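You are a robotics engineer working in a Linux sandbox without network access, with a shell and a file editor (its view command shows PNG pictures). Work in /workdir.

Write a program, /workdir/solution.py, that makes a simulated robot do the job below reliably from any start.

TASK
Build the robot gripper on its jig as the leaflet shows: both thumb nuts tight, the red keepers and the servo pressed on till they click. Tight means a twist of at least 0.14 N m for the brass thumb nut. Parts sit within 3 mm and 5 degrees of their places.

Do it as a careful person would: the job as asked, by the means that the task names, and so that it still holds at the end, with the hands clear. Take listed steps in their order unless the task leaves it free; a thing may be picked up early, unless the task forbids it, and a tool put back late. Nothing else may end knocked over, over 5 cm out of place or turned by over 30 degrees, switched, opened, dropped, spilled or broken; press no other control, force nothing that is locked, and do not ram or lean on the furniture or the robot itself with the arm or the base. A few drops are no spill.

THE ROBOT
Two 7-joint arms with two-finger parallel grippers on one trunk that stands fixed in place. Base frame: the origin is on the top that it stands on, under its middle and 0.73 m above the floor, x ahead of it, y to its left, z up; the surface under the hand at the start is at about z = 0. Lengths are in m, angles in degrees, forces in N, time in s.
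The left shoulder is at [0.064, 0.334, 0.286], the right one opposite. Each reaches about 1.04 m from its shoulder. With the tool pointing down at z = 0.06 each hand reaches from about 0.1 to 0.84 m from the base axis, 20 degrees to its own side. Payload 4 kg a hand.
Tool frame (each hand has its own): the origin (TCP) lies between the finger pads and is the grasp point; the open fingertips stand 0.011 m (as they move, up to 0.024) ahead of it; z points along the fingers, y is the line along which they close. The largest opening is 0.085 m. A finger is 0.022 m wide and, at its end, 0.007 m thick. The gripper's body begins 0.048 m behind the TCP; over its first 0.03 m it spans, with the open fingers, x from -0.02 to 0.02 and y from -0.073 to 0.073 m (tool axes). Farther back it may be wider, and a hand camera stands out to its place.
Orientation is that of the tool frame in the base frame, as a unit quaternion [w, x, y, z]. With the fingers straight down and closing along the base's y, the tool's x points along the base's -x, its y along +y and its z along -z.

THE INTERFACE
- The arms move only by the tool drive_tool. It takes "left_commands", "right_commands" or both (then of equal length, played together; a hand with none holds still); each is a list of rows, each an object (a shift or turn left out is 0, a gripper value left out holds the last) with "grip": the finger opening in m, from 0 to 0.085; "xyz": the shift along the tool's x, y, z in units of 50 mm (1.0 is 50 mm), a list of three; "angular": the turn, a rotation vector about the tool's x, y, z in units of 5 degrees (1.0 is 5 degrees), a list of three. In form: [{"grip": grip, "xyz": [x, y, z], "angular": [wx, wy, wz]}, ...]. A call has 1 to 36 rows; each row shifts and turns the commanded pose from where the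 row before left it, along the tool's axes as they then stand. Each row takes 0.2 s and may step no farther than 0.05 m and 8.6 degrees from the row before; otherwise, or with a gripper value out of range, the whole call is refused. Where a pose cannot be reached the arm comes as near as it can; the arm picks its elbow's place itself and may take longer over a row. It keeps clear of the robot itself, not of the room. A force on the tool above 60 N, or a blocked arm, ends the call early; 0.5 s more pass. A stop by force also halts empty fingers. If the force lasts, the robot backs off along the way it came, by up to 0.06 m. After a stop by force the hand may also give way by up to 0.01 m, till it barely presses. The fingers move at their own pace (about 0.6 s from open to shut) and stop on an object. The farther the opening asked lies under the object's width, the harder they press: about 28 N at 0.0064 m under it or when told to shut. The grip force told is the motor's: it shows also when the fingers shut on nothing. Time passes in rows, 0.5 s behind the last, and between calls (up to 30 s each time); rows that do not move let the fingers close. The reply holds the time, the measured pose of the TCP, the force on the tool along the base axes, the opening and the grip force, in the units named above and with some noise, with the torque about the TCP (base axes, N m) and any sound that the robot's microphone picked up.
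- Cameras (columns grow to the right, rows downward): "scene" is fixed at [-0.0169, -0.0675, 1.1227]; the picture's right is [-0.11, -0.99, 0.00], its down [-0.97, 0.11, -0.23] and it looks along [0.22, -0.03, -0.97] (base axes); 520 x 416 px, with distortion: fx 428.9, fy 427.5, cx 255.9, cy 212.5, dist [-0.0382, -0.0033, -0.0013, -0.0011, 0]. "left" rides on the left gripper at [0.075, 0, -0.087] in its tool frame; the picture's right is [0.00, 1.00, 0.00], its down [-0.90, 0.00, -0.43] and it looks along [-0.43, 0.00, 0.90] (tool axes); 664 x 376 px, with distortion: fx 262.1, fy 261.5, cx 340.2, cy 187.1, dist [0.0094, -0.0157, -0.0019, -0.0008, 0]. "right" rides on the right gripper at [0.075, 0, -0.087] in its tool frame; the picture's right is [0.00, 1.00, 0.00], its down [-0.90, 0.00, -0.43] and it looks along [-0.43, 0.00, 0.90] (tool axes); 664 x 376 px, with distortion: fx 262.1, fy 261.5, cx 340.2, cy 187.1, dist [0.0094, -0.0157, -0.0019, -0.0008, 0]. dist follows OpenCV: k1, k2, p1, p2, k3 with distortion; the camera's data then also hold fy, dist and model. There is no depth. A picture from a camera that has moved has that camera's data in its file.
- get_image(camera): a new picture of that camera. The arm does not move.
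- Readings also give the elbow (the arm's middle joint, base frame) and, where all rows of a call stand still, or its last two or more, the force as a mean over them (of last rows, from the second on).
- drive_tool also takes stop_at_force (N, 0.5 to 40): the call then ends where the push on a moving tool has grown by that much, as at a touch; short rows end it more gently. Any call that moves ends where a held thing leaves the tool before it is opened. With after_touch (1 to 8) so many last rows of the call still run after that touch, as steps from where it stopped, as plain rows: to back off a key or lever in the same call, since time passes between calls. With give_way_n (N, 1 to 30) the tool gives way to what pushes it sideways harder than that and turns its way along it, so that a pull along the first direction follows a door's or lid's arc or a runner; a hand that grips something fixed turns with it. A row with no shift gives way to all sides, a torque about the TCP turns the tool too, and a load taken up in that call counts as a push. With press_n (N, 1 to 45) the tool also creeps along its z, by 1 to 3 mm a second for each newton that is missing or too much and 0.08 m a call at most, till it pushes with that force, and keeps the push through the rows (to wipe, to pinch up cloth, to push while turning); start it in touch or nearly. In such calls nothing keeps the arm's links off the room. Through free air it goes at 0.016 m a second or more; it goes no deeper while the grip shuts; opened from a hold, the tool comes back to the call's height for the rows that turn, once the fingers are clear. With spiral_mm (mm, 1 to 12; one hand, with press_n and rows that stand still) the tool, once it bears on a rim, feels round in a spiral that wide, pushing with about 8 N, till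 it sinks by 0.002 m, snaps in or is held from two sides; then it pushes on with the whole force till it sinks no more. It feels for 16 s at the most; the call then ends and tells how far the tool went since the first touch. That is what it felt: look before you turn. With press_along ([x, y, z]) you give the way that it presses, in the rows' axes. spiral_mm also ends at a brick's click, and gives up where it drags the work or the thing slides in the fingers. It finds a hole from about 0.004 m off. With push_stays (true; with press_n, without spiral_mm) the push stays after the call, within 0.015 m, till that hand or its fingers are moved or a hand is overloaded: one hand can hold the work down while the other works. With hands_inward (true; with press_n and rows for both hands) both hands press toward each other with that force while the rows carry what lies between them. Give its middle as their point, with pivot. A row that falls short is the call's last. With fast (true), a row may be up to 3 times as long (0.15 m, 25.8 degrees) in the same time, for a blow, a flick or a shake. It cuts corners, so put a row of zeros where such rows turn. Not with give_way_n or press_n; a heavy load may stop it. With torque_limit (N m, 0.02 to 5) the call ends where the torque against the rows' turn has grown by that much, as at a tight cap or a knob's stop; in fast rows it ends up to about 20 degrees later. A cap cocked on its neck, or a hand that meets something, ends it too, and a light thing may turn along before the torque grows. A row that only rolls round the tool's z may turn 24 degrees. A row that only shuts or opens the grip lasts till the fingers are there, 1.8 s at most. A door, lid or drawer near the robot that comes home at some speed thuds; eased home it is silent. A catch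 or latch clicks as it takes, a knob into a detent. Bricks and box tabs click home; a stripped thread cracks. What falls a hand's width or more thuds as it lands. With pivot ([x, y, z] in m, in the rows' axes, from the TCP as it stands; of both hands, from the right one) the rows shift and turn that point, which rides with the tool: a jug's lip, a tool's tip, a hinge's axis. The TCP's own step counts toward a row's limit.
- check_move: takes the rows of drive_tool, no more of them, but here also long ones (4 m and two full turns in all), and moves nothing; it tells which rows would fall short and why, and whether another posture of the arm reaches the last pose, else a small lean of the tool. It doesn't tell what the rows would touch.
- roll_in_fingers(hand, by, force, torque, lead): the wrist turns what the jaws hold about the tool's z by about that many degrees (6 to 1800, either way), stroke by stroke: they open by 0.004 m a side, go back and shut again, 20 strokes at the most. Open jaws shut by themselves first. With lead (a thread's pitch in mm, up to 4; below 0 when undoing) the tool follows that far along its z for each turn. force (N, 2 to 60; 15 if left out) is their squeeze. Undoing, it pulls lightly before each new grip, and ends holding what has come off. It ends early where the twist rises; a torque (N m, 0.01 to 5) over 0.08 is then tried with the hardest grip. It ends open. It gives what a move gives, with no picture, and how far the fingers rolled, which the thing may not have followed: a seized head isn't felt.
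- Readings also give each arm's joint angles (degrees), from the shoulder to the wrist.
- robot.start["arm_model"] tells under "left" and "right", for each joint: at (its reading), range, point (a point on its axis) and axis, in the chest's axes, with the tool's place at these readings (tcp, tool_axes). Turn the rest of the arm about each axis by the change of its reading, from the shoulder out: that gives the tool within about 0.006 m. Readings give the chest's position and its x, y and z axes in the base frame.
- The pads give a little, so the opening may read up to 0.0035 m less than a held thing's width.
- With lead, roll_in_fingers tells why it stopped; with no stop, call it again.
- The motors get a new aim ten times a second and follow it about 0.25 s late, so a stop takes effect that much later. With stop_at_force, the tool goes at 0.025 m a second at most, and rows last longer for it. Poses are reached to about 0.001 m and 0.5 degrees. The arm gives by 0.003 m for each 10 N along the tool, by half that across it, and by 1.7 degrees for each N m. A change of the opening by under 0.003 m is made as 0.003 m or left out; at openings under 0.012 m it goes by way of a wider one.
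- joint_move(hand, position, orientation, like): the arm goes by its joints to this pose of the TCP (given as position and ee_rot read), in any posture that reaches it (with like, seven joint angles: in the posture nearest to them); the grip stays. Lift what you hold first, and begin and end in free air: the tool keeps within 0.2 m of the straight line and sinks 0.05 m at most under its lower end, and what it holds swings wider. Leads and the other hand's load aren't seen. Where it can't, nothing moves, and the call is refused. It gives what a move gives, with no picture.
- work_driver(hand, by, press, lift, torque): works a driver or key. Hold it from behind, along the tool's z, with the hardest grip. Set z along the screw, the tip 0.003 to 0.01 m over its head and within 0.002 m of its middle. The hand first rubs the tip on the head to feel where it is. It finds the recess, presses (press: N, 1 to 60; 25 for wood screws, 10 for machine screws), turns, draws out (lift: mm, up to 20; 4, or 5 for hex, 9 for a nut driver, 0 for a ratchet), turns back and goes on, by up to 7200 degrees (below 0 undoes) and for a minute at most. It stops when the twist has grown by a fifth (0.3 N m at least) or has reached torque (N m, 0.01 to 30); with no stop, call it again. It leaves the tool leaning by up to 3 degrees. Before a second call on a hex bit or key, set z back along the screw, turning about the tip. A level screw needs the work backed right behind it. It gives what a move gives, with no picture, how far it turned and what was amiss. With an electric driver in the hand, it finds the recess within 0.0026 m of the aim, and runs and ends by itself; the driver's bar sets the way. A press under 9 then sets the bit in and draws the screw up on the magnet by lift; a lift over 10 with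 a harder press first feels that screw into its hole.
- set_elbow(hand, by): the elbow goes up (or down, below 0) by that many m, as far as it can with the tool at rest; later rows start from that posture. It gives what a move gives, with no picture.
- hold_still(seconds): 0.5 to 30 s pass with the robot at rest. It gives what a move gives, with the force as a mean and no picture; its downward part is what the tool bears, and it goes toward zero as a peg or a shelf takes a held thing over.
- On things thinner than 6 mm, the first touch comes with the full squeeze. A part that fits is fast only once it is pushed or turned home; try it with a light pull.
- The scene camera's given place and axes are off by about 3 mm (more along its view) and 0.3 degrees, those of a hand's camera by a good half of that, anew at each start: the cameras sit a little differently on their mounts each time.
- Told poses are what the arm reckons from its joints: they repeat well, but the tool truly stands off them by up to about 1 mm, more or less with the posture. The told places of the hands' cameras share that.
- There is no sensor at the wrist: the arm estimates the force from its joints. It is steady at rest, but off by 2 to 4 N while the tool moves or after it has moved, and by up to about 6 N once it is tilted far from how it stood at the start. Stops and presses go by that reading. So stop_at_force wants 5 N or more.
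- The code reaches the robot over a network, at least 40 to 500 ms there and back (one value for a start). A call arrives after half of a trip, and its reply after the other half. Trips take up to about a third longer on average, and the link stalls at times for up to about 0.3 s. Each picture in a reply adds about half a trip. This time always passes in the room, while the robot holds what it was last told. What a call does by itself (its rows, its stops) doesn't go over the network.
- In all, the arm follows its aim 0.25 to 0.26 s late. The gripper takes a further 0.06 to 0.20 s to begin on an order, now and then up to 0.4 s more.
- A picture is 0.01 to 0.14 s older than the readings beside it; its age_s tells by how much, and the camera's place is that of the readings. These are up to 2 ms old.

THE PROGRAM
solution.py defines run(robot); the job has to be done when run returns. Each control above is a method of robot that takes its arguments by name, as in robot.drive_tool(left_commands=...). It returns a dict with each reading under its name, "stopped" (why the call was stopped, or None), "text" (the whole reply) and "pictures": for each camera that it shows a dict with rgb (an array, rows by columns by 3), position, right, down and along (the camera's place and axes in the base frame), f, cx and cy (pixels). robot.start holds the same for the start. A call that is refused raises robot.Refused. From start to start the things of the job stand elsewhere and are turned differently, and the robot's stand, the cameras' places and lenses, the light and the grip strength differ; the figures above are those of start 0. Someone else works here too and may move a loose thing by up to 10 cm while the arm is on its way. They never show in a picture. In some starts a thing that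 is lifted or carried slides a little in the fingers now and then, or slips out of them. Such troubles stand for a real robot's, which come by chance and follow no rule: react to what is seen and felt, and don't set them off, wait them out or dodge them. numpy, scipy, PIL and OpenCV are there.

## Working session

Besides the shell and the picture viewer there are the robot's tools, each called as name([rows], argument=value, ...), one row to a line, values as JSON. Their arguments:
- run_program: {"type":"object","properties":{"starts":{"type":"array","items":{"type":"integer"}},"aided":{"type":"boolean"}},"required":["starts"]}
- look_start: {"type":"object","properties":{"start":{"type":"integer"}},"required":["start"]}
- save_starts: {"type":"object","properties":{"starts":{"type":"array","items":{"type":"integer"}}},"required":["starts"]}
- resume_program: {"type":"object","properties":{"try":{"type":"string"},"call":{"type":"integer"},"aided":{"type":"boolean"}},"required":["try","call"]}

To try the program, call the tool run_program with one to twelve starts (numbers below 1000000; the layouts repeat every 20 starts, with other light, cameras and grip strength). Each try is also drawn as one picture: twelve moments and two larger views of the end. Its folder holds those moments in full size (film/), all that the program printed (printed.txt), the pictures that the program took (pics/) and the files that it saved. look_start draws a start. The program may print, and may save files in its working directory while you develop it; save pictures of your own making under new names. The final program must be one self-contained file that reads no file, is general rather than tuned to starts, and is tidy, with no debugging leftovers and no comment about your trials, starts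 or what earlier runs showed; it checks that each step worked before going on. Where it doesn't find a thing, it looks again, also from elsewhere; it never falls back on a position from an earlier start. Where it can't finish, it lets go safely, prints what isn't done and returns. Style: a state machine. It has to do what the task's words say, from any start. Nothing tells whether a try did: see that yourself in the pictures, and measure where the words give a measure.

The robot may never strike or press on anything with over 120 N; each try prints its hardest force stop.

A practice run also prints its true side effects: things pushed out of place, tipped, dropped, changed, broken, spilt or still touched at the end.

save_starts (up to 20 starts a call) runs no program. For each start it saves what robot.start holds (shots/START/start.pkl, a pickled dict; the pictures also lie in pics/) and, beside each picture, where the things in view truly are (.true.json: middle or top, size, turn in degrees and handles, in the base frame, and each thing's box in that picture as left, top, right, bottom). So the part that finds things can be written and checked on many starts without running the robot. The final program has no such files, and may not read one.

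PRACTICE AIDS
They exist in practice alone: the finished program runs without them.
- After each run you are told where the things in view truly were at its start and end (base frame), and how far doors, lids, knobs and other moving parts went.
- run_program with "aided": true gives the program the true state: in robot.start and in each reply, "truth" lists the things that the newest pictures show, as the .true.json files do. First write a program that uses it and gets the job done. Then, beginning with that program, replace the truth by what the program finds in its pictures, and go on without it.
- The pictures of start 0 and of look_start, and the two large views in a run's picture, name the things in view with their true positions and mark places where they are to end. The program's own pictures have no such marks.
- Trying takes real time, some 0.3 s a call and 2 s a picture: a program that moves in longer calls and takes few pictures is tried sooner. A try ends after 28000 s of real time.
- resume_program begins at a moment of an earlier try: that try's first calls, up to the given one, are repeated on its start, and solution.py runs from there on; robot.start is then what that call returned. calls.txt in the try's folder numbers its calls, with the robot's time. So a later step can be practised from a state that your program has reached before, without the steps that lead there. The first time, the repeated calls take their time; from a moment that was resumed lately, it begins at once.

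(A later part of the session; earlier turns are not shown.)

```bash
cd /workdir; cat src/h_planner.py
```

```text
# ---------------------------------------------------------------- planning

RELEASE_GAP = 2.5
CROWDED = 70
APPROACH_GAPS = ((6.0, 0.0), (3.5, 1.0), (2.2, 4.0))


class Hold:
    """A way to have a part between the jaws: the tool's pose in the part's frame, fingertips at the grip."""

    def __init__(self, kind, point, y, z, cost):
        self.kind, self.cost, self.tips = kind, cost, pose(point, np.column_stack([np.cross(y, z), y, z]))

    def contact(self):
        """The width between the pads, its middle, and the depth from which both pads touch."""
        shape = self.kind.shape
        x, y, z = apply(inverse(self.tips), np.vstack([shape.face_points, shape.points])).T
        between = (np.abs(x) < 11) & (np.abs(y) < WIDEST / 2) & (z < 4) & (z > -34)
        y, z = y[between], z[between]
        return np.ptp(y), (y.max() + y.min()) / 2, max(z[y > y.max() - 0.5].min(), z[y < y.min() + 0.5].min())

    @property
    def width(self):
        return self.contact[0]

    def tool(self, depth=0.0):
        return self.tips @ pose((0, self.contact[1], depth - fingertip(min(self.width, WIDEST))))

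    def room(self, frame, play, cloud):
        """How deep the fingers can go round the part at this pose, with this play on each side."""
        if self.width + 2 * play > WIDEST:
            return -np.inf
        boxes = gripper_boxes(self.width + 2 * play, self.width + 1)
        return min(headroom(frame @ self.tool(), padded(boxes, 1.3), cloud),
                   headroom(shifted(frame @ self.tool(), 500 * Z), boxes, apply(frame, self.kind.shape.cloud) + 500 * Z))


def square_holds(kind):
    """Holds from above with the pads flat on the part, fit for mounting it."""
    for point, line, cost in kind.grips:
        for y, pitch in itertools.product((line, -line), (0,) if kind.round else (0, -10, 10, -20, 20)):
            if cost < 5:
                yield Hold(kind, point, y, turn(y, pitch) @ -Z, cost + abs(pitch) / 4)


def any_holds(kind, up):
    """Holds of all sorts on a part that lies with `up` upward, good enough for moving it."""
    for point, line, cost in kind.grips:
        for y in (line, -line):
            slope, x = 90 - angle(y, up), unit(np.cross(y, up))
            rises = {slope if abs(slope - rise) < 6 else rise for rise in (slope, 0, -12, 12)} if abs(slope) < 55 else ()
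            for rise, pitch, aside in itertools.product(rises, range(-60, 61, 10), (0, -6, 6)):
                closing = turn(x, rise - slope) @ y
                z = turn(closing, pitch) @ turn(x, rise) @ -up
                yield Hold(kind, point + aside * np.cross(closing, z), closing, z,
                           cost + abs(pitch) / 15 + abs(slope - rise) / 5 + abs(aside) / 8)


class Plan:
    """Which arm takes a part how, and the pose that the part is to get."""

    def __init__(self, arm, part, hold, depth, play, target, mounting, cost):
        self.arm, self.part, self.target, self.mounting, self.cost = arm, part, target, mounting, cost
        self.hold, self.width, self.opening = hold.tool(depth), hold.width, hold.width + 2 * play
        self.misses = 0

    @property
    def pick(self):
        return self.part.pose @ self.hold


class Planner:
    """Finds holds, free places and paths that keep the hand clear of everything."""

    def __init__(self, place, arms):
        self.place, self.arms, self.failures = place, arms, []

    def burden(self, arm, tool):
        """The cost of an arm's pose; it grows near the rest of the robot and where things have gone wrong before."""
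        cost = arm.strain(tool)
        if np.isfinite(cost):
            wrist = apply(tool, (0, 0, -arm.HAND))[:2]
            cost += max(0, 260 - np.hypot(*wrist), 290 - np.hypot(*(wrist - arm.shoulder[:2] * [1, -1]))) / 15
            cost += 4 * sum(other is arm and np.linalg.norm((tool - failed)[:3, 3]) < 12 and gap(tool, failed)[1] < 14
                            for other, failed in self.failures)
        return cost

    def effort(self, arm, tool):
        """The cost of bringing an arm to a pose."""
        cost = self.burden(arm, tool)
        if np.isfinite(cost):
            cost += gap(arm.tool, tool)[0] / 400 + abs(arm.roll(tool) - arm.roll(arm.tool)) / 150
        return cost

    def plan_for(self, part):
        """A plan to mount a part, or else to move it, or what is in its way, to a free spot."""
        place = self.place
        seated = Body(part.shape, place.jig.pose @ part.seat)
        plan = next(filter(None, map(self.moving, place.neighbours(seated, 24, part))), None)
        if plan is None and not place.neighbours(seated, 3, part):
            plan = self.mounting(part)
        if plan is None:
            crowd = place.neighbours(seated, CROWDED, part) + place.neighbours(part, CROWDED, part)
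            culprits = (other for other in crowd if self.mounting(part, [other]))
            plan = next(filter(None, map(self.moving, itertools.chain(culprits, [part], crowd))), None)
        return plan

    @staticmethod
    def bite(hold, frame, cloud, most, least):
        """The best depth and play for taking a part, with their cost; None if the fingers find no room."""
        for play, cost in APPROACH_GAPS:
            depth = min(most, hold.room(frame, play, cloud))
            if depth >= hold.contact[2] + least:
                yield cost + 1.2 * max(0, hold.contact[2] + 7 - depth), depth, play
                if depth >= most:
                    break

    def seat_room(self, part, hold, seat, cloud):
        turns = part.kind.likenesses[:12:2] if part.kind.round else [np.eye(4)]
        play = 4.5 if part.kind.round else RELEASE_GAP
        return min(hold.room(seat @ spin, play, cloud) for spin in turns)

    def can_mount(self, plan):
        """Whether the hand finds room at the seat with the part as it now lies between the jaws."""
        tool, boxes = plan.target @ plan.hold, gripper_boxes(plan.width + 2 * RELEASE_GAP, plan.width)
        room = headroom(tool, padded(boxes, -0.5), self.place.cloud([plan.part], tool[:3, 3]))
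        log('  room', room, plan.arm.strain(tool))  # DEV
        return room > -1 and angle(tool[:3, 2], -Z) < 35

    def mounting(self, part, but=()):
        """A plan that takes a part straight to its seat, or None."""
        place, kind = self.place, part.kind
        seat = place.jig.pose @ part.seat
        here, there = place.cloud([part, *but], part.centre), place.cloud([part, *but], seat[:3, 3])
        options, best = [], None
        for hold, arm in itertools.product(square_holds(kind), self.arms):
            pick = part.pose @ hold.tool()
            cost = hold.cost + self.effort(arm, pick) if pick[2, 2] < -0.75 else np.inf
            targets = [seat @ likeness for likeness in kind.likenesses if likeness[2, 2] > 0 and cost < np.inf]
            options += [(cost + self.burden(arm, target @ hold.tool()) * 2
                         + abs(arm.roll(target @ hold.tool()) - (60 if kind.round else arm.roll(pick))) / 150,
                         hold, arm, target) for target in targets]
        for cost, hold, arm, target in sorted(options, key=lambda option: option[0])[:200]:
            if cost >= (best.cost if best else 14):
                break
            most = min(8, hold.tips[2, 3] - 1.2, self.seat_room(part, hold, target, there))
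            for extra, depth, play in self.bite(hold, part.pose, here, most, 4.5):
                if cost + extra < (best.cost if best else 14):
                    best = Plan(arm, part, hold, depth, play, target, True, cost + extra)
        return best

    def moving(self, part):
        """A plan that lays a part down on a free spot, upright if that can be done, or None."""
        here, options, best = self.place.cloud([part], part.centre), [], None
        for hold in any_holds(part.kind, part.pose[2, :3]):
            pick = part.pose @ hold.tips @ pose((0, 0, -20))
            options += [(hold.cost + self.effort(arm, pick), hold, arm) for arm in self.arms]
        for cost, hold, arm in sorted(options, key=lambda option: option[0]):
            if cost >= (best.cost if best else 70):
                break
            for extra, depth, play in self.bite(hold, part.pose, here, 4, 3):
                for less in (0, 1.5, 3):
                    total = cost + extra + self.laying(part.kind, hold.tool(depth - less), hold.width)[0] + 1.2 * less
                    if total < (best.cost if best else 70) and depth - less >= hold.contact[2] + 3:
                        best = Plan(arm, part, hold, depth - less, play, None, False, total)
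        if best:
            best.target = next(self.free_spots(best), None)
        return best if best and best.target is not None else None

    @staticmethod
    def laying(kind, hold, width):
        """The cost and the pose, over the origin, at which a part so held is best let go on the table."""
        hand = apply(hold, box_corners(padded(gripper_boxes(min(width + 2 * RELEASE_GAP, WIDEST), width), 1)))
        best = (np.inf, None)
        for up in (Z, -Z, Y, -Y):
            level = pose(rot=lying(up)) @ pose(-kind.shape.centre)
            pointing = (level @ hold)[:3, 2]
            for lean in np.arange(0, min(angle(pointing, -Z), kind.lean / (1 + abs(up[1]))) + 1e-3, 3):
                frame = pose(rot=turn(np.cross(pointing, -Z), lean)) @ level
                lowest = (kind.shape.corners @ frame[2, :3]).min()
                fall = max(0.3, lowest - (hand @ frame[2, :3]).min())
                cost = (kind.tilt(level) / 5 + lean / 8 + ((angle(pointing, -Z) - lean) / 30) ** 2
                        + (fall if fall <= 2.5 else 70 + 4 * fall))
                if cost < best[0]:
                    best = (cost, shifted(frame, (fall - lowest - frame[2, 3]) * Z))
        return best

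    def free_spots(self, plan):
        """Poses on the bare table, the best first and no two alike, from which a part is easy to take to its seat."""
        place, table = self.place, self.place.table
        arm, part, hold, width = plan.arm, plan.part, plan.hold, plan.width
        lay = self.laying(part.kind, hold, width)[1]
        cloud, free = place.cloud([part]), table.bare.copy()
        free[table.cells(cloud)] = False
        clearance, elbow_room = ndimage.distance_transform_edt(free) * table.CELL, table.distances(cloud[cloud[:, 2] > 70])
        wanted = place.next_part()
        if wanted is not part and wanted.pose is not None:
            needed = np.vstack([wanted.cloud, apply(place.jig.pose @ wanted.seat, wanted.shape.cloud)])
            clearance = np.minimum(clearance, table.distances(needed) + 10 - CROWDED)
        spots = thinned(table.spots, 12)
        seat = apply(place.jig.pose @ part.seat, part.shape.centre)
        handy = [np.abs(np.linalg.norm((spots - other.shoulder)[:, :2], axis=1) - 470) < 175 for other in self.arms
                 if abs(np.linalg.norm((seat - other.shoulder)[:2]) - 480) < 190]
        spots = spots[np.any(handy, axis=0) & (elbow_room[table.cells(spots)] > 100)]
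        footprint, options = thinned(apply(lay, part.shape.cloud) * [1, 1, 0], 6), []
        for yaw in range(0, 360, 15):
            frame = flat_pose(0, 0, 0, yaw) @ lay
            room = clearance[table.cells(spots[:, None] + footprint @ turn(Z, yaw).T)].min(1)
            costs = (np.linalg.norm(spots - part.centre, axis=1) / 150 + np.linalg.norm(spots - seat, axis=1) / 400
                     + gap(frame, part.pose)[1] / 90 + np.maximum(30 - room, 0) / 6)
            order = np.argsort(costs + 99 * (room < 16))[:np.sum(room >= 16)]
            for i in order[np.sort(np.unique(np.round(spots[order] / 48), axis=0, return_index=True)[1])][:50]:
                target = shifted(frame, spots[i])
                options.append((costs[i] + 2 * self.burden(arm, target @ hold), target))
        boxes, offered = gripper_boxes(min(width + 16, WIDEST), width), []
        for cost, target in sorted(options, key=lambda option: option[0]):
            lifted = shifted(target @ hold, 500 * Z)
            if (cost < np.inf and all(max(gap(target, other)) > 55 for other in offered)
                    and headroom(lifted, padded(boxes, 4), cloud + 500 * Z) > 0
                    and headroom(lifted, padded(boxes, 20), cloud[cloud[:, 2] > 70] + 500 * Z) > 0):
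                offered.append(target)
                yield target

    def lookouts(self, plan, height):
        """Two stops (arm, pose and opening of the jaws) from which to see a part; the last is over its grip."""
        cloud, hover = self.place.cloud(near=plan.part.centre), plan.pick @ pose((0, 0, -height))

        def clear(tool, opening):
            return headroom(tool, padded(gripper_boxes(opening), 6), cloud) > 8 and plan.arm.strain(tool) < 4

        opening = WIDEST if clear(hover, WIDEST) else plan.opening
        asides = sorted((hover @ pose((0, y, -20)) for y in (-65, 65)), key=lambda tool: gap(tool, plan.arm.tool)[0])
        asides += [hover @ pose((-60, 0, -30)), hover @ pose((0, 0, -60))]
        tools = [tool for tool in asides if clear(tool, opening)][:1] + [hover]
        return [(plan.arm, tool, opening) for tool in tools]

    def vantages(self, point):
        """Three stops of one arm, well apart, that look down on a point and what lies round it."""
        cloud, boxes, options, stops = self.place.cloud(), padded(gripper_boxes(WIDEST), 12), [], []
        for yaw, back, aside in itertools.product(range(0, 360, 30), range(-70, 171, 80), range(-120, 121, 60)):
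            tool = pose((*point[:2], 170), tool_down(yaw)) @ pose((back, aside, 0))
            options += [(self.effort(arm, tool) + np.hypot(back - 10, aside) / 60, arm, tool) for arm in self.arms]
        for cost, arm, tool in sorted(options, key=lambda option: option[0]):
            if (cost < np.inf and len(stops) < 3 and headroom(tool, boxes, cloud) > 20
                    and all(arm is other and gap(tool, taken)[0] > 70 for other, taken, _ in stops)):
                stops.append((arm, tool, WIDEST))
        return stops

    def overhead(self, part):
        """The handiest arm and pose with the fingers straight down over a mounted part."""
        seat = self.place.jig.pose @ part.seat
        position = apply(seat, part.shape.centre * [1, 1, 0]) + (part.shape.high[2] + 46) * Z
        yaws = bearing(seat[:3, 0]) + np.arange(0, 360, 15 if part.kind.round else 90)
        options = [(arm, pose(position, tool_down(yaw))) for arm in self.arms for yaw in yaws]
        return min(options, key=lambda option: self.effort(*option))

    def route(self, arm, goal, opening, load, lowest):
        """The lowest clear path to a pose, for the hand and the part in it; None if there is none."""
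        start, cloud = arm.tool, self.place.cloud([load])
        boxes = gripper_boxes(max(opening, arm.opening), min(opening, arm.opening))
        if load:
            corners = apply(inverse(start) @ load.pose, load.shape.corners)
            boxes = np.vstack([boxes, [[corners.min(0), corners.max(0)]]])
        cloud, poses = np.vstack([thinned(cloud[cloud[:, 2] < 14], 9), cloud[cloud[:, 2] >= 14]]), arm.arc(start, goal, 16)
        low = (0, 45, 55, 65, 80) if load or gap(start, goal)[0] < 100 else ()
        for height in (level for level in low + (95, 115, 140, 180, 230, 280) if level >= lowest):
            def raised(tool):
                return shifted(tool, max(0, height - tool[2, 3]) * Z)

            if all(headroom(shifted(raised(tool), -4 * Z), padded(boxes, min(1 + 2 * min(i, len(poses) - 1 - i), 9)),
                            cloud) > 0 for i, tool in enumerate(poses)):
                path = [raised(tool) for tool in arm.arc(start, goal, 47)]
                return path[int(start[2, 3] >= height):] + [goal] * int(goal[2, 3] < height)
        return None
```

```bash
cd /workdir; cat src/i_machine.py; cat dev/trace.py dev/build.py
```

```text
# ---------------------------------------------------------------- the job, as a state machine

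class Assembler:
    """Each state is a method that does one thing, checks it and returns the next state.

    survey -> choose -> approach -> grasp -> carry -> align -> insert -> inspect -> press or tighten -> choose
    A part that lies badly or in the way, or that is held badly, goes by put_aside and lay_down instead.
    A lost part leads to search, a move that goes wrong to recover, and the end is always finish.
    """
    HOVER = 60
    TWIST = 0.22
    MOST_ATTEMPTS, MOST_SURVEYS, MOST_TROUBLES = 30, 9, 30

    def __init__(self, robot):
        readings = dict(robot.start)
        self.arms = [Arm(robot, side, readings) for side in ("left", "right")]
        self.mishaps = (Interrupted, robot.Refused)
        self.place = Workplace([arm.shoulder for arm in self.arms])
        self.planner = Planner(self.place, self.arms)
        self.arm, self.plan, self.load, self.goal = self.arms[0], None, None, np.eye(4)
        self.surveys, self.troubles, self.attempts = 0, 0, collections.Counter()

    def run(self):
        state = self.survey
        while state:
            log('STATE', state.__name__)  # DEV
            try:
                state = state()
            except self.mishaps as trouble:
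                print(f"Trouble in state '{state.__name__}': {trouble}")
                log('TROUBLE', trouble)  # DEV
                self.troubles += 1
                state = self.recover if self.troubles < self.MOST_TROUBLES else self.finish

    # ------------------------------------------------------------ what several states do

    def travel(self, arm, goal, opening=None):
        """Brings a hand to a pose, with the other arm out of the way."""
        other = self.arms[arm is self.arms[0]]
        if gap(other.tool, other.parking())[0] > 30:
            self.go(other, other.parking())
        self.go(arm, goal, opening)

    def go(self, arm, goal, opening=None):
        self.arm, load = arm, self.load if self.load and arm is self.plan.arm else None
        if load:
            load.pose = arm.tool @ inverse(self.plan.hold)
        for elbow, lowest in ((0, 0), (0.3, 0), (0, 140)):
            if elbow:
                arm.call("set_elbow", hand=arm.side, by=elbow)
            path = self.planner.route(arm, goal, arm.opening if opening is None else opening, load, lowest)
            if path is None:
                raise NoWay("something is in the way")
            if arm.can_follow(path):
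                return arm.move(*path, step=25 if load else 49, opening=opening)
            log('CANNOT FOLLOW')  # DEV
        raise NoWay("the arm does not reach there")

    def views_from(self, stops):
        """Pictures from those of the stops that the arms can get to."""
        views = []
        for arm, tool, opening in stops:
            with contextlib.suppress(NoWay):
                self.travel(arm, tool, opening)
                views.append(arm.look())
        if not views:
            raise NoWay("there is no place to look from")
        return views

    def sees_load(self, view):
        """Finds in a picture how the part lies between the jaws; tells whether it is seen there."""
        plan = self.plan
        expected = view.tool @ inverse(plan.hold)
        fit = held_fit(plan.part.kind, expected, view, self.place.screens(expected[:3, 3], [plan.part]))
        log_held(plan, fit, expected)  # DEV
        if not plan.arm.grips:
            raise Interrupted(f"the {plan.part.kind.name} has left the hand")
        if fit.score > 0.25:
            plan.part.pose, plan.hold = fit.pose, inverse(fit.pose) @ view.tool
        return fit.score > 0.25

    def let_go(self, play):
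        plan = self.plan
        plan.part.pose, self.load = plan.part.kind.righted(plan.arm.tool @ inverse(plan.hold)), None
        plan.arm.grip(min(plan.width + 2 * play, WIDEST))
        plan.arm.move(plan.arm.tool @ pose((0, 0, -12)), plan.arm.tool @ pose((0, 0, -45)))

    # ------------------------------------------------------------ states: finding the next part

    def survey(self):
        """Sweeps both hand cameras over the table, along another line each time."""
        ahead, aside = ((340, 0), (280, 90), (380, -70))[self.surveys % 3]
        self.surveys += 1
        stops = []
        for arm in self.arms:
            for yaw, y in ((90, -80), (90, 170), (90, 420), (-90, 670), (-90, 420), (-90, 170)):
                camera = pose((ahead, arm.sign * (y + aside), 320), tool_down(arm.sign * yaw))
                stops.append((arm, camera @ pose(-CAMERA_PLACE), WIDEST))
        views = self.views_from(stops)
        if self.place.jig.pose is None and not self.place.find_bench(views):
            return self.choose
        self.place.refresh(views)
        self.place.find_parts(views)
        return self.survey if self.place.missing() and self.surveys == 1 else self.choose

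    def choose(self):
        """Takes the next step of the leaflet."""
        checkpoint(self)  # DEV
        part = self.place.next_part()
        self.attempts[part] += 1
        if part is None or self.attempts[part] > self.MOST_ATTEMPTS:
            return self.finish
        if any(lost.last_seen is not None for lost in self.place.missing()):
            return self.search
        if part.pose is None:
            return self.survey if self.surveys < self.MOST_SURVEYS else self.finish
        if part.mounted:
            return self.inspect
        self.plan = self.planner.plan_for(part)
        if self.plan is None:
            log('NO PLAN', part.kind.name)  # DEV
            part.lose()
            return self.search
        return self.approach

    def search(self):
        """Looks round the place where a lost part was last seen, and then over the whole table."""
        part = next(lost for lost in self.place.missing() if lost.last_seen is not None)
        point, part.last_seen = part.last_seen, None
        views = self.views_from(self.planner.vantages(point))
        self.place.refresh(views)
        self.place.find_parts(views)
        log_part(part)  # DEV
        return self.survey if part.pose is None and self.surveys < self.MOST_SURVEYS else self.choose

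    def approach(self):
        """Looks at the part from two places close by, and plans again on what that shows."""
        place, part, self.goal = self.place, self.plan.part, self.plan.pick
        log_plan(self.plan)  # DEV
        views = self.views_from(self.planner.lookouts(self.plan, self.HOVER))
        place.refit(part, views)
        measured = part.pose is not None
        place.refresh(views, [part])
        place.find_parts(views)
        log_part(part)  # DEV
        wanted = place.next_part()
        self.plan = self.planner.plan_for(wanted) if measured and wanted.pose is not None else None
        if self.plan is None or self.plan.part is not part:
            return self.choose
        distance, twist = gap(self.arm.tool, self.plan.pick @ pose((0, 0, -self.HOVER)))
        return self.grasp if (distance < 45 and twist < 35) or self.attempts[wanted] % 3 == 0 else self.choose

    # ------------------------------------------------------------ states: handling it

    def grasp(self):
        """Lowers the open jaws round the part, shuts them, sees that they have it and lifts it."""
        plan = self.plan
        arm, self.goal = plan.arm, plan.pick
        log_plan(plan)  # DEV
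        hover = self.goal @ pose((0, 0, -self.HOVER))
        if max(gap(arm.tool, hover)) > 10:
            self.travel(arm, hover)
        arm.move(hover, opening=plan.opening)
        if arm.feel(self.goal, 8) < 2:
            arm.grip(0)
            log('closed', arm.opening, plan.width, gap(arm.tool, self.goal), arm.read('gripper_force'))  # DEV
            plan.hold = inverse(plan.part.pose) @ arm.tool
            if arm.grips and -6 < arm.opening - plan.width < 3 and self.sees_load(arm.look()):
                self.load = plan.part
                if arm.feel(shifted(arm.tool, 14 * Z), 20, 7) < 4:
                    return self.carry if plan.mounting else self.put_aside
                self.load = None
        log('GRASP FAILED', gap(arm.tool, self.goal))  # DEV
        self.planner.failures.append((arm, self.goal))
        arm.move(hover, step=23, opening=max(plan.opening, min(arm.opening + 6 * arm.grips, WIDEST)))
        return self.choose

    def carry(self):
        """Brings the part over its seat."""
        plan = self.plan
        self.goal = plan.target @ plan.hold
        self.travel(plan.arm, shifted(self.goal, (plan.part.kind.entry + 10) * Z))
        return self.align

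    def put_aside(self):
        """Brings the part over a free spot on the table."""
        plan = self.plan
        for target in itertools.islice(self.planner.free_spots(plan), 15):
            plan.target, self.goal = target, target @ plan.hold
            with contextlib.suppress(NoWay):
                self.travel(plan.arm, shifted(self.goal, 25 * Z))
                return self.lay_down
        raise NoWay("there is no free spot on the table")

    def lay_down(self):
        """Sets the part on the table, lets it go and sees how it has come to rest."""
        plan, place = self.plan, self.place
        arm, part = plan.arm, plan.part
        self.sees_load(arm.look())
        meant, landing = Body(part.shape, plan.target), Body(part.shape, self.goal @ inverse(plan.hold))
        if np.abs(landing.cloud - meant.cloud).max() > 6 and plan.misses < 5:
            plan.misses += 1
            return self.put_aside
        arm.feel(shifted(self.goal, (meant.cloud[:, 2].min() - landing.cloud[:, 2].min()) * Z), 6, 4)
        self.let_go(8)
        place.refit(part, self.views_from(self.planner.lookouts(plan, self.HOVER)[-1:]))
        log_part(part)  # DEV
        return self.choose

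    # ------------------------------------------------------------ states: mounting it

    def align(self):
        """Lines the part up over its pins, by one picture that shows both."""
        plan, place = self.plan, self.place
        arm, entry = plan.arm, plan.part.kind.entry
        for _ in range(4):
            view = arm.look()
            if not (self.sees_load(view) and self.planner.can_mount(plan)):
                break
            self.goal = place.jig_in(view) @ inverse(place.jig.pose) @ plan.target @ plan.hold
            self.goal = aim_error(self)  # DEV
            hover = shifted(self.goal, (entry + 10) * Z)
            if max(gap(arm.tool, hover)) < 4:
                arm.settle(shifted(self.goal, (entry + 2.5) * Z))
                return self.insert
            arm.move(hover, step=20)
        return self.put_aside

    def insert(self):
        """Lowers the part over its pins, feeling round for them if it does not go down at once."""
        plan = self.plan
        arm, kind = plan.arm, plan.part.kind
        for hand in self.arms:
            hand.clicked = False
        rise = arm.feel(shifted(self.goal, -3 * Z), 8, 4) - 3
        log('short', kind.name, rise, arm.tool[:3, 3] - self.goal[:3, 3], gap(arm.tool, self.goal)[1], arm.read('force'))  # DEV
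        if rise > kind.standing + SEATED:
            arm.push(8, [{}] * 3, spiral_mm=3)
            log('SPIRAL', arm.tool[:3, 3] - self.goal[:3, 3], gap(arm.tool, self.goal)[1], arm.read('force'))  # DEV
            rise = arm.tool[2, 3] - self.goal[2, 3]
        plan.misses += rise > kind.standing + SEATED
        if rise < kind.standing + SEATED or (plan.misses > 1 and rise < kind.entry - 4):
            plan.part.mounted = True
            self.let_go(RELEASE_GAP)
            return self.inspect
        log('MISS')  # DEV
        arm.move(shifted(arm.tool, (kind.entry + 10 - rise) * Z), step=8)
        return self.align if plan.misses < 3 else self.put_aside

    def inspect(self):
        """Sees in a picture, or else in two, whether the part sits on its pins and how high."""
        place, part = self.place, self.place.next_part()
        arm, tool = self.planner.overhead(part)
        self.goal, views = tool, self.views_from([(arm, tool, WIDEST)])
        seat = place.jig_in(views[0]) @ part.seat
        if not place.refit_seated(part, seat, views[0]):
            place.refit(part, self.views_from([(arm, tool @ pose((0, y, -15)), WIDEST) for y in (-50, 50, 0)]))
            log('SECOND LOOK', part.rise_over(seat)); log_part(part)  # DEV
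        rise = part.rise_over(seat)
        part.mounted, part.driven = rise < part.kind.standing + SEATED, part.driven and rise < SEATED
        if not part.mounted:
            return self.choose
        part.pose, self.goal = place.jig.pose @ part.seat, pose(apply(seat, part.shape.centre * [1, 1, 0]), tool[:3, :3])
        part.fixed = part.driven or part.kind.fixing == "set"
        return self.choose if part.fixed else self.tighten if part.kind.round else self.press

    def press(self):
        """Pushes the part home with the shut fingertips, till it clicks or is felt to have sunk."""
        arm, part = self.arm, self.place.next_part()
        home = shifted(self.goal, (part.shape.high[2] + fingertip(0)) * Z)

        def touch():
            arm.move(shifted(home, 9 * Z), step=20, opening=0)
            return arm.feel(shifted(home, -6 * Z), 6, 4)

        height = touch()
        for force in (32, 44):
            if not part.fixed:
                arm.push(force, [{}] * 10)
                log('pressed', height - 6, arm.tool[:3, 3] - home[:3, 3])  # DEV
                part.fixed = any(hand.clicked for hand in self.arms) or height - touch() > 1
        arm.move(shifted(home, 30 * Z), step=20)
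        return self.choose

    def tighten(self):
        """Runs the nut down its stud, with the fingertips just over the servo's pocket, till it is twice found tight."""
        arm, part = self.arm, self.place.next_part()
        grip, stops = shifted(self.goal, (8.7 + fingertip(20)) * Z), 0
        arm.move(shifted(grip, 22 * Z), step=20, opening=30)
        arm.settle(shifted(grip, 16 * Z))
        for _ in range(8):
            if stops == 2 or arm.opening < 15 or arm.feel(pose(grip[:3, 3], arm.tool[:3, :3]), 8) > 3:
                break
            reply = arm.call("roll_in_fingers", hand=arm.side, by=720, torque=self.TWIST, lead=0.2)
            stops = stops + 1 if "torque" in str(reply["stopped"]) else 0
            log('rolled', arm.tool[:3, 3] - grip[:3, 3], angle(arm.tool[:3, 2], -Z), arm.opening, arm.read('force'), arm.read('moment'), nut_truth(arm, part))  # DEV
        part.driven = stops == 2
        arm.move(shifted(arm.tool, 30 * Z), step=20, opening=30 if arm.grips else None)
        return self.choose

    # ------------------------------------------------------------ states: trouble and the end

    def recover(self):
        """Finds out whether the hand still has its part, and lifts it clear."""
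        arm = self.arm
        arm.drive([{}, {}])
        if self.load and not self.plan.arm.grips:
            self.load.pose = self.plan.arm.tool @ inverse(self.plan.hold)
            self.load.lose()
            self.load = None
        else:
            self.planner.failures.append((arm, self.goal))
        if arm.grips and not self.load:
            arm.grip(min(arm.opening + 8, WIDEST))
        if arm.tool[2, 3] < 105:
            arm.feel(pose((*arm.tool[:2, 3], 110), arm.tool[:3, :3]), 20)
        return self.put_aside if self.load else self.choose

    def finish(self):
        """Sets down what is still held, takes both hands clear and tells what is not done."""
        if self.load:
            with contextlib.suppress(*self.mishaps):
                arm = self.plan.arm
                arm.feel(pose((*arm.tool[:2, 3], 20), arm.tool[:3, :3]), 6)
                self.let_go(RELEASE_GAP)
        for arm in self.arms:
            with contextlib.suppress(*self.mishaps):
                self.go(arm, arm.parking())
        undone = [part.kind.name for part in self.place.parts if not part.fixed]
        print("Not done: " + ", ".join(undone) if undone else "The gripper is built.")


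def run(robot):
    Assembler(robot).run()
import pickle, time, traceback, resource
np.set_printoptions(suppress=True,precision=2,linewidth=200)
RESUME=None; LOGNAME='log.txt'; SAVE=True
class T_: n=0; clock=0; f=None; truth={}; t0=time.process_time()
TRUE={'palm plate':'white palm plate','blue-dot finger':'blue-dot gripper finger','yellow-dot finger':'yellow-dot gripper finger','wrist stub':'aluminium wrist stub','red keeper':'red pin keeper','cover plate':'white cover plate','thumb nut':'brass thumb nut','servo':'black servo'}
def fmt_(x):
    if isinstance(x,(float,np.floating)): return f'{x:.2f}'
    if isinstance(x,tuple): return '('+' '.join(map(fmt_,x))+')'
    return str(x)
def log(*a):
    if T_.f is None: T_.f=open(LOGNAME,'w')
    print(f'{T_.n} {T_.clock:.0f}s',*map(fmt_,a),*([time.strftime('%H:%M'),resource.getrusage(0).ru_maxrss//1024] if a[0]=='STATE' and a[1]=='choose' else []),file=T_.f,flush=True)
def true_of(part):
    L=[t for t in T_.truth if t['name']==TRUE.get(part.kind.name,part.kind.name)]
    if not L or part.pose is None: return [(t['centre'],t['tilt']) for t in L]
    t=min(L,key=lambda t:np.linalg.norm(1000*np.array(t['centre'])-part.centre)); return 'true-est',np.round(1000*np.array(t['centre'])-part.centre,1),'tilt',t['tilt']
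def log_part(p): log('part',p.kind.name,None if p.pose is None else (np.round(p.centre,1),'tilt',p.kind.tilt(p.pose)),'score',getattr(p,'score',None),true_of(p))
def log_plan(p): log('plan',p.part.kind.name,p.arm.side,'mount' if p.mounting else 'move','cost',p.cost,'w',p.width,p.opening,'hold',np.round(apply(p.hold,(0,0,fingertip(p.width))),1),p.hold[:3,2],'at',np.round(p.pick[:3,3]),'roll',round(p.arm.roll(p.pick)),'to',np.round((p.target@p.hold)[:3,3]),round(p.arm.roll(p.target@p.hold)))
def log_held(plan,fit,exp):
    R=plan.arm.tool[:3,:3]; c=fit.shape.centre
    log('held',fit.score,'d',R.T@(apply(fit.pose,c)-apply(exp,c)),'rot',R.T@turn_vector(fit.pose[:3,:3]@exp[:3,:3].T),'open',plan.arm.opening)
AIM=0; LADDER=False
def aim_error(m):
    if not AIM or m.plan.misses: return m.goal
    if not hasattr(m.plan,'err'): m.plan.err=turn(Z,np.random.uniform(0,360))@X*np.random.uniform(.6,1)*AIM; log('AIMERR',m.plan.err)
    return shifted(m.goal,m.plan.err)
def nut_truth(arm,part):
    if not T_.truth: return ''
    arm.look(); return [(t['centre'][2],t['yaw']) for t in T_.truth if 'nut' in t['name'] and np.linalg.norm(1000*np.array(t['centre'])-part.centre)<20]
def ladder(m):
    part=m.place.parts[-3]; arm,tool=m.planner.overhead(part); v=m.views_from([(arm,tool,WIDEST)])[0]; seat=m.place.jig_in(v)@part.seat
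    g=pose(seat[:3,3]+(8.7+fingertip(20))*Z,tool[:3,:3]); arm.move(shifted(g,15*Z),opening=30)
    for tq in (0.22,0.3,0.4,0.5,0.7,1.0,1.5):
        arm.feel(pose(g[:3,3],arm.tool[:3,:3]),8); r=arm.call("roll_in_fingers",hand=arm.side,by=200,torque=tq,lead=0.2); log('LADDER',tq,nut_truth(arm,part),arm.tool[:3,3]-g[:3,3])
        if 'torque' not in str(r['stopped']): break
    arm.move(shifted(arm.tool,60*Z))
def checkpoint(m):
    P=m.place
    if SAVE: pickle.dump(dict(parts=[(p.pose,p.mounted,p.fixed) for p in P.parts],jig=P.jig.pose,leaflet=P.leaflet.pose,wall=P.wall.pose,plan=P.table.__dict__,err=[a.camera_error for a in m.arms],start={k:v for k,v in m.arms[0].readings.items() if k!='pictures'}),open(f'ck{T_.n}.pkl','wb'))
def restore(m,d):
    P=m.place
    for p,q in zip(P.parts,d['parts']): p.pose,p.mounted,p.fixed=q
    P.jig.pose=P.trays.pose=P.rests.pose=d['jig']; P.leaflet.pose=d['leaflet']; P.wall.pose=d['wall']; P.table=TableMap.__new__(TableMap); P.table.__dict__=d['plan']; m.surveys=1
    for a,e in zip(m.arms,d['err']): a.camera_error=e
class Rec_:
    def __init__(s,r):
        s.r=r; s.start=dict(r.start); s.Refused=r.Refused; s.f=open('calls.pkl','wb') if SAVE else None; s.put('start',{},r.start)
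    def put(s,name,k,r):
        if not s.f: return
        if isinstance(r,dict): r={**r,'pictures':{c:{a:b for a,b in p.items() if a!='rgb'} for c,p in (r.get('pictures') or {}).items()}}
        pickle.dump((name,k,r),s.f); s.f.flush()
    def __getattr__(s,name):
        def call(**k):
            T_.n+=1
            try: r=getattr(s.r,name)(**k)
            except s.Refused as e: s.put(name,k,str(e)); log('REFUSED',name,str(e)); raise
            s.put(name,k,r); T_.clock=r.get('clock',T_.clock)
            if name=='get_image': T_.truth=r.get('truth') or []
            ex={a:b for a,b in r.items() if a[:5] not in('left_','chest') and a[:6]!='right_' and a not in('text','truth','pictures','clock','every row is in reach') and b is not None and 'joints allow' not in a}
            if ex and name!='get_image': log('  !',name,str(ex).replace('the force on the tool changed by as much as was asked; the commanded pose now lies on the row\'s line, as far along as the tool got','touch')[:400])
            return r
        return call
def run(robot):
    r=Rec_(robot)
    try:
        if RESUME:
            d=pickle.load(open(RESUME,'rb')); r.start={**d['start'],**r.start}; m=Assembler(r); restore(m,d); T_.n=int(RESUME.split('ck')[-1][:-4])
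            sv=m.survey
            def survey(): m.survey=sv; return m.choose
            m.survey=survey
        else: m=Assembler(r)
        T_.m=m; m.run()
        if LADDER and m.place.next_part() is None and np.random.rand()<LADDER: ladder(m)
    except Exception: log(traceback.format_exc()); raise
    finally: log('END cpu',time.process_time()-T_.t0)
import glob,sys,re
def source(): return ''.join(open(f).read() for f in sorted(glob.glob('/workdir/src/*.py')))
if __name__=='__main__':
    s=source(); a=sys.argv[1:]
    if a==['final']: s=''.join(l for l in s.splitlines(True) if not l.rstrip().endswith('# DEV'))
    else:
        s+='\n'+open('/workdir/dev/trace.py').read()
        for f in a: s+='\n'+(f if '=' in f else open(f).read())+'\n'
    open('/workdir/solution.py','w').write(s)
```

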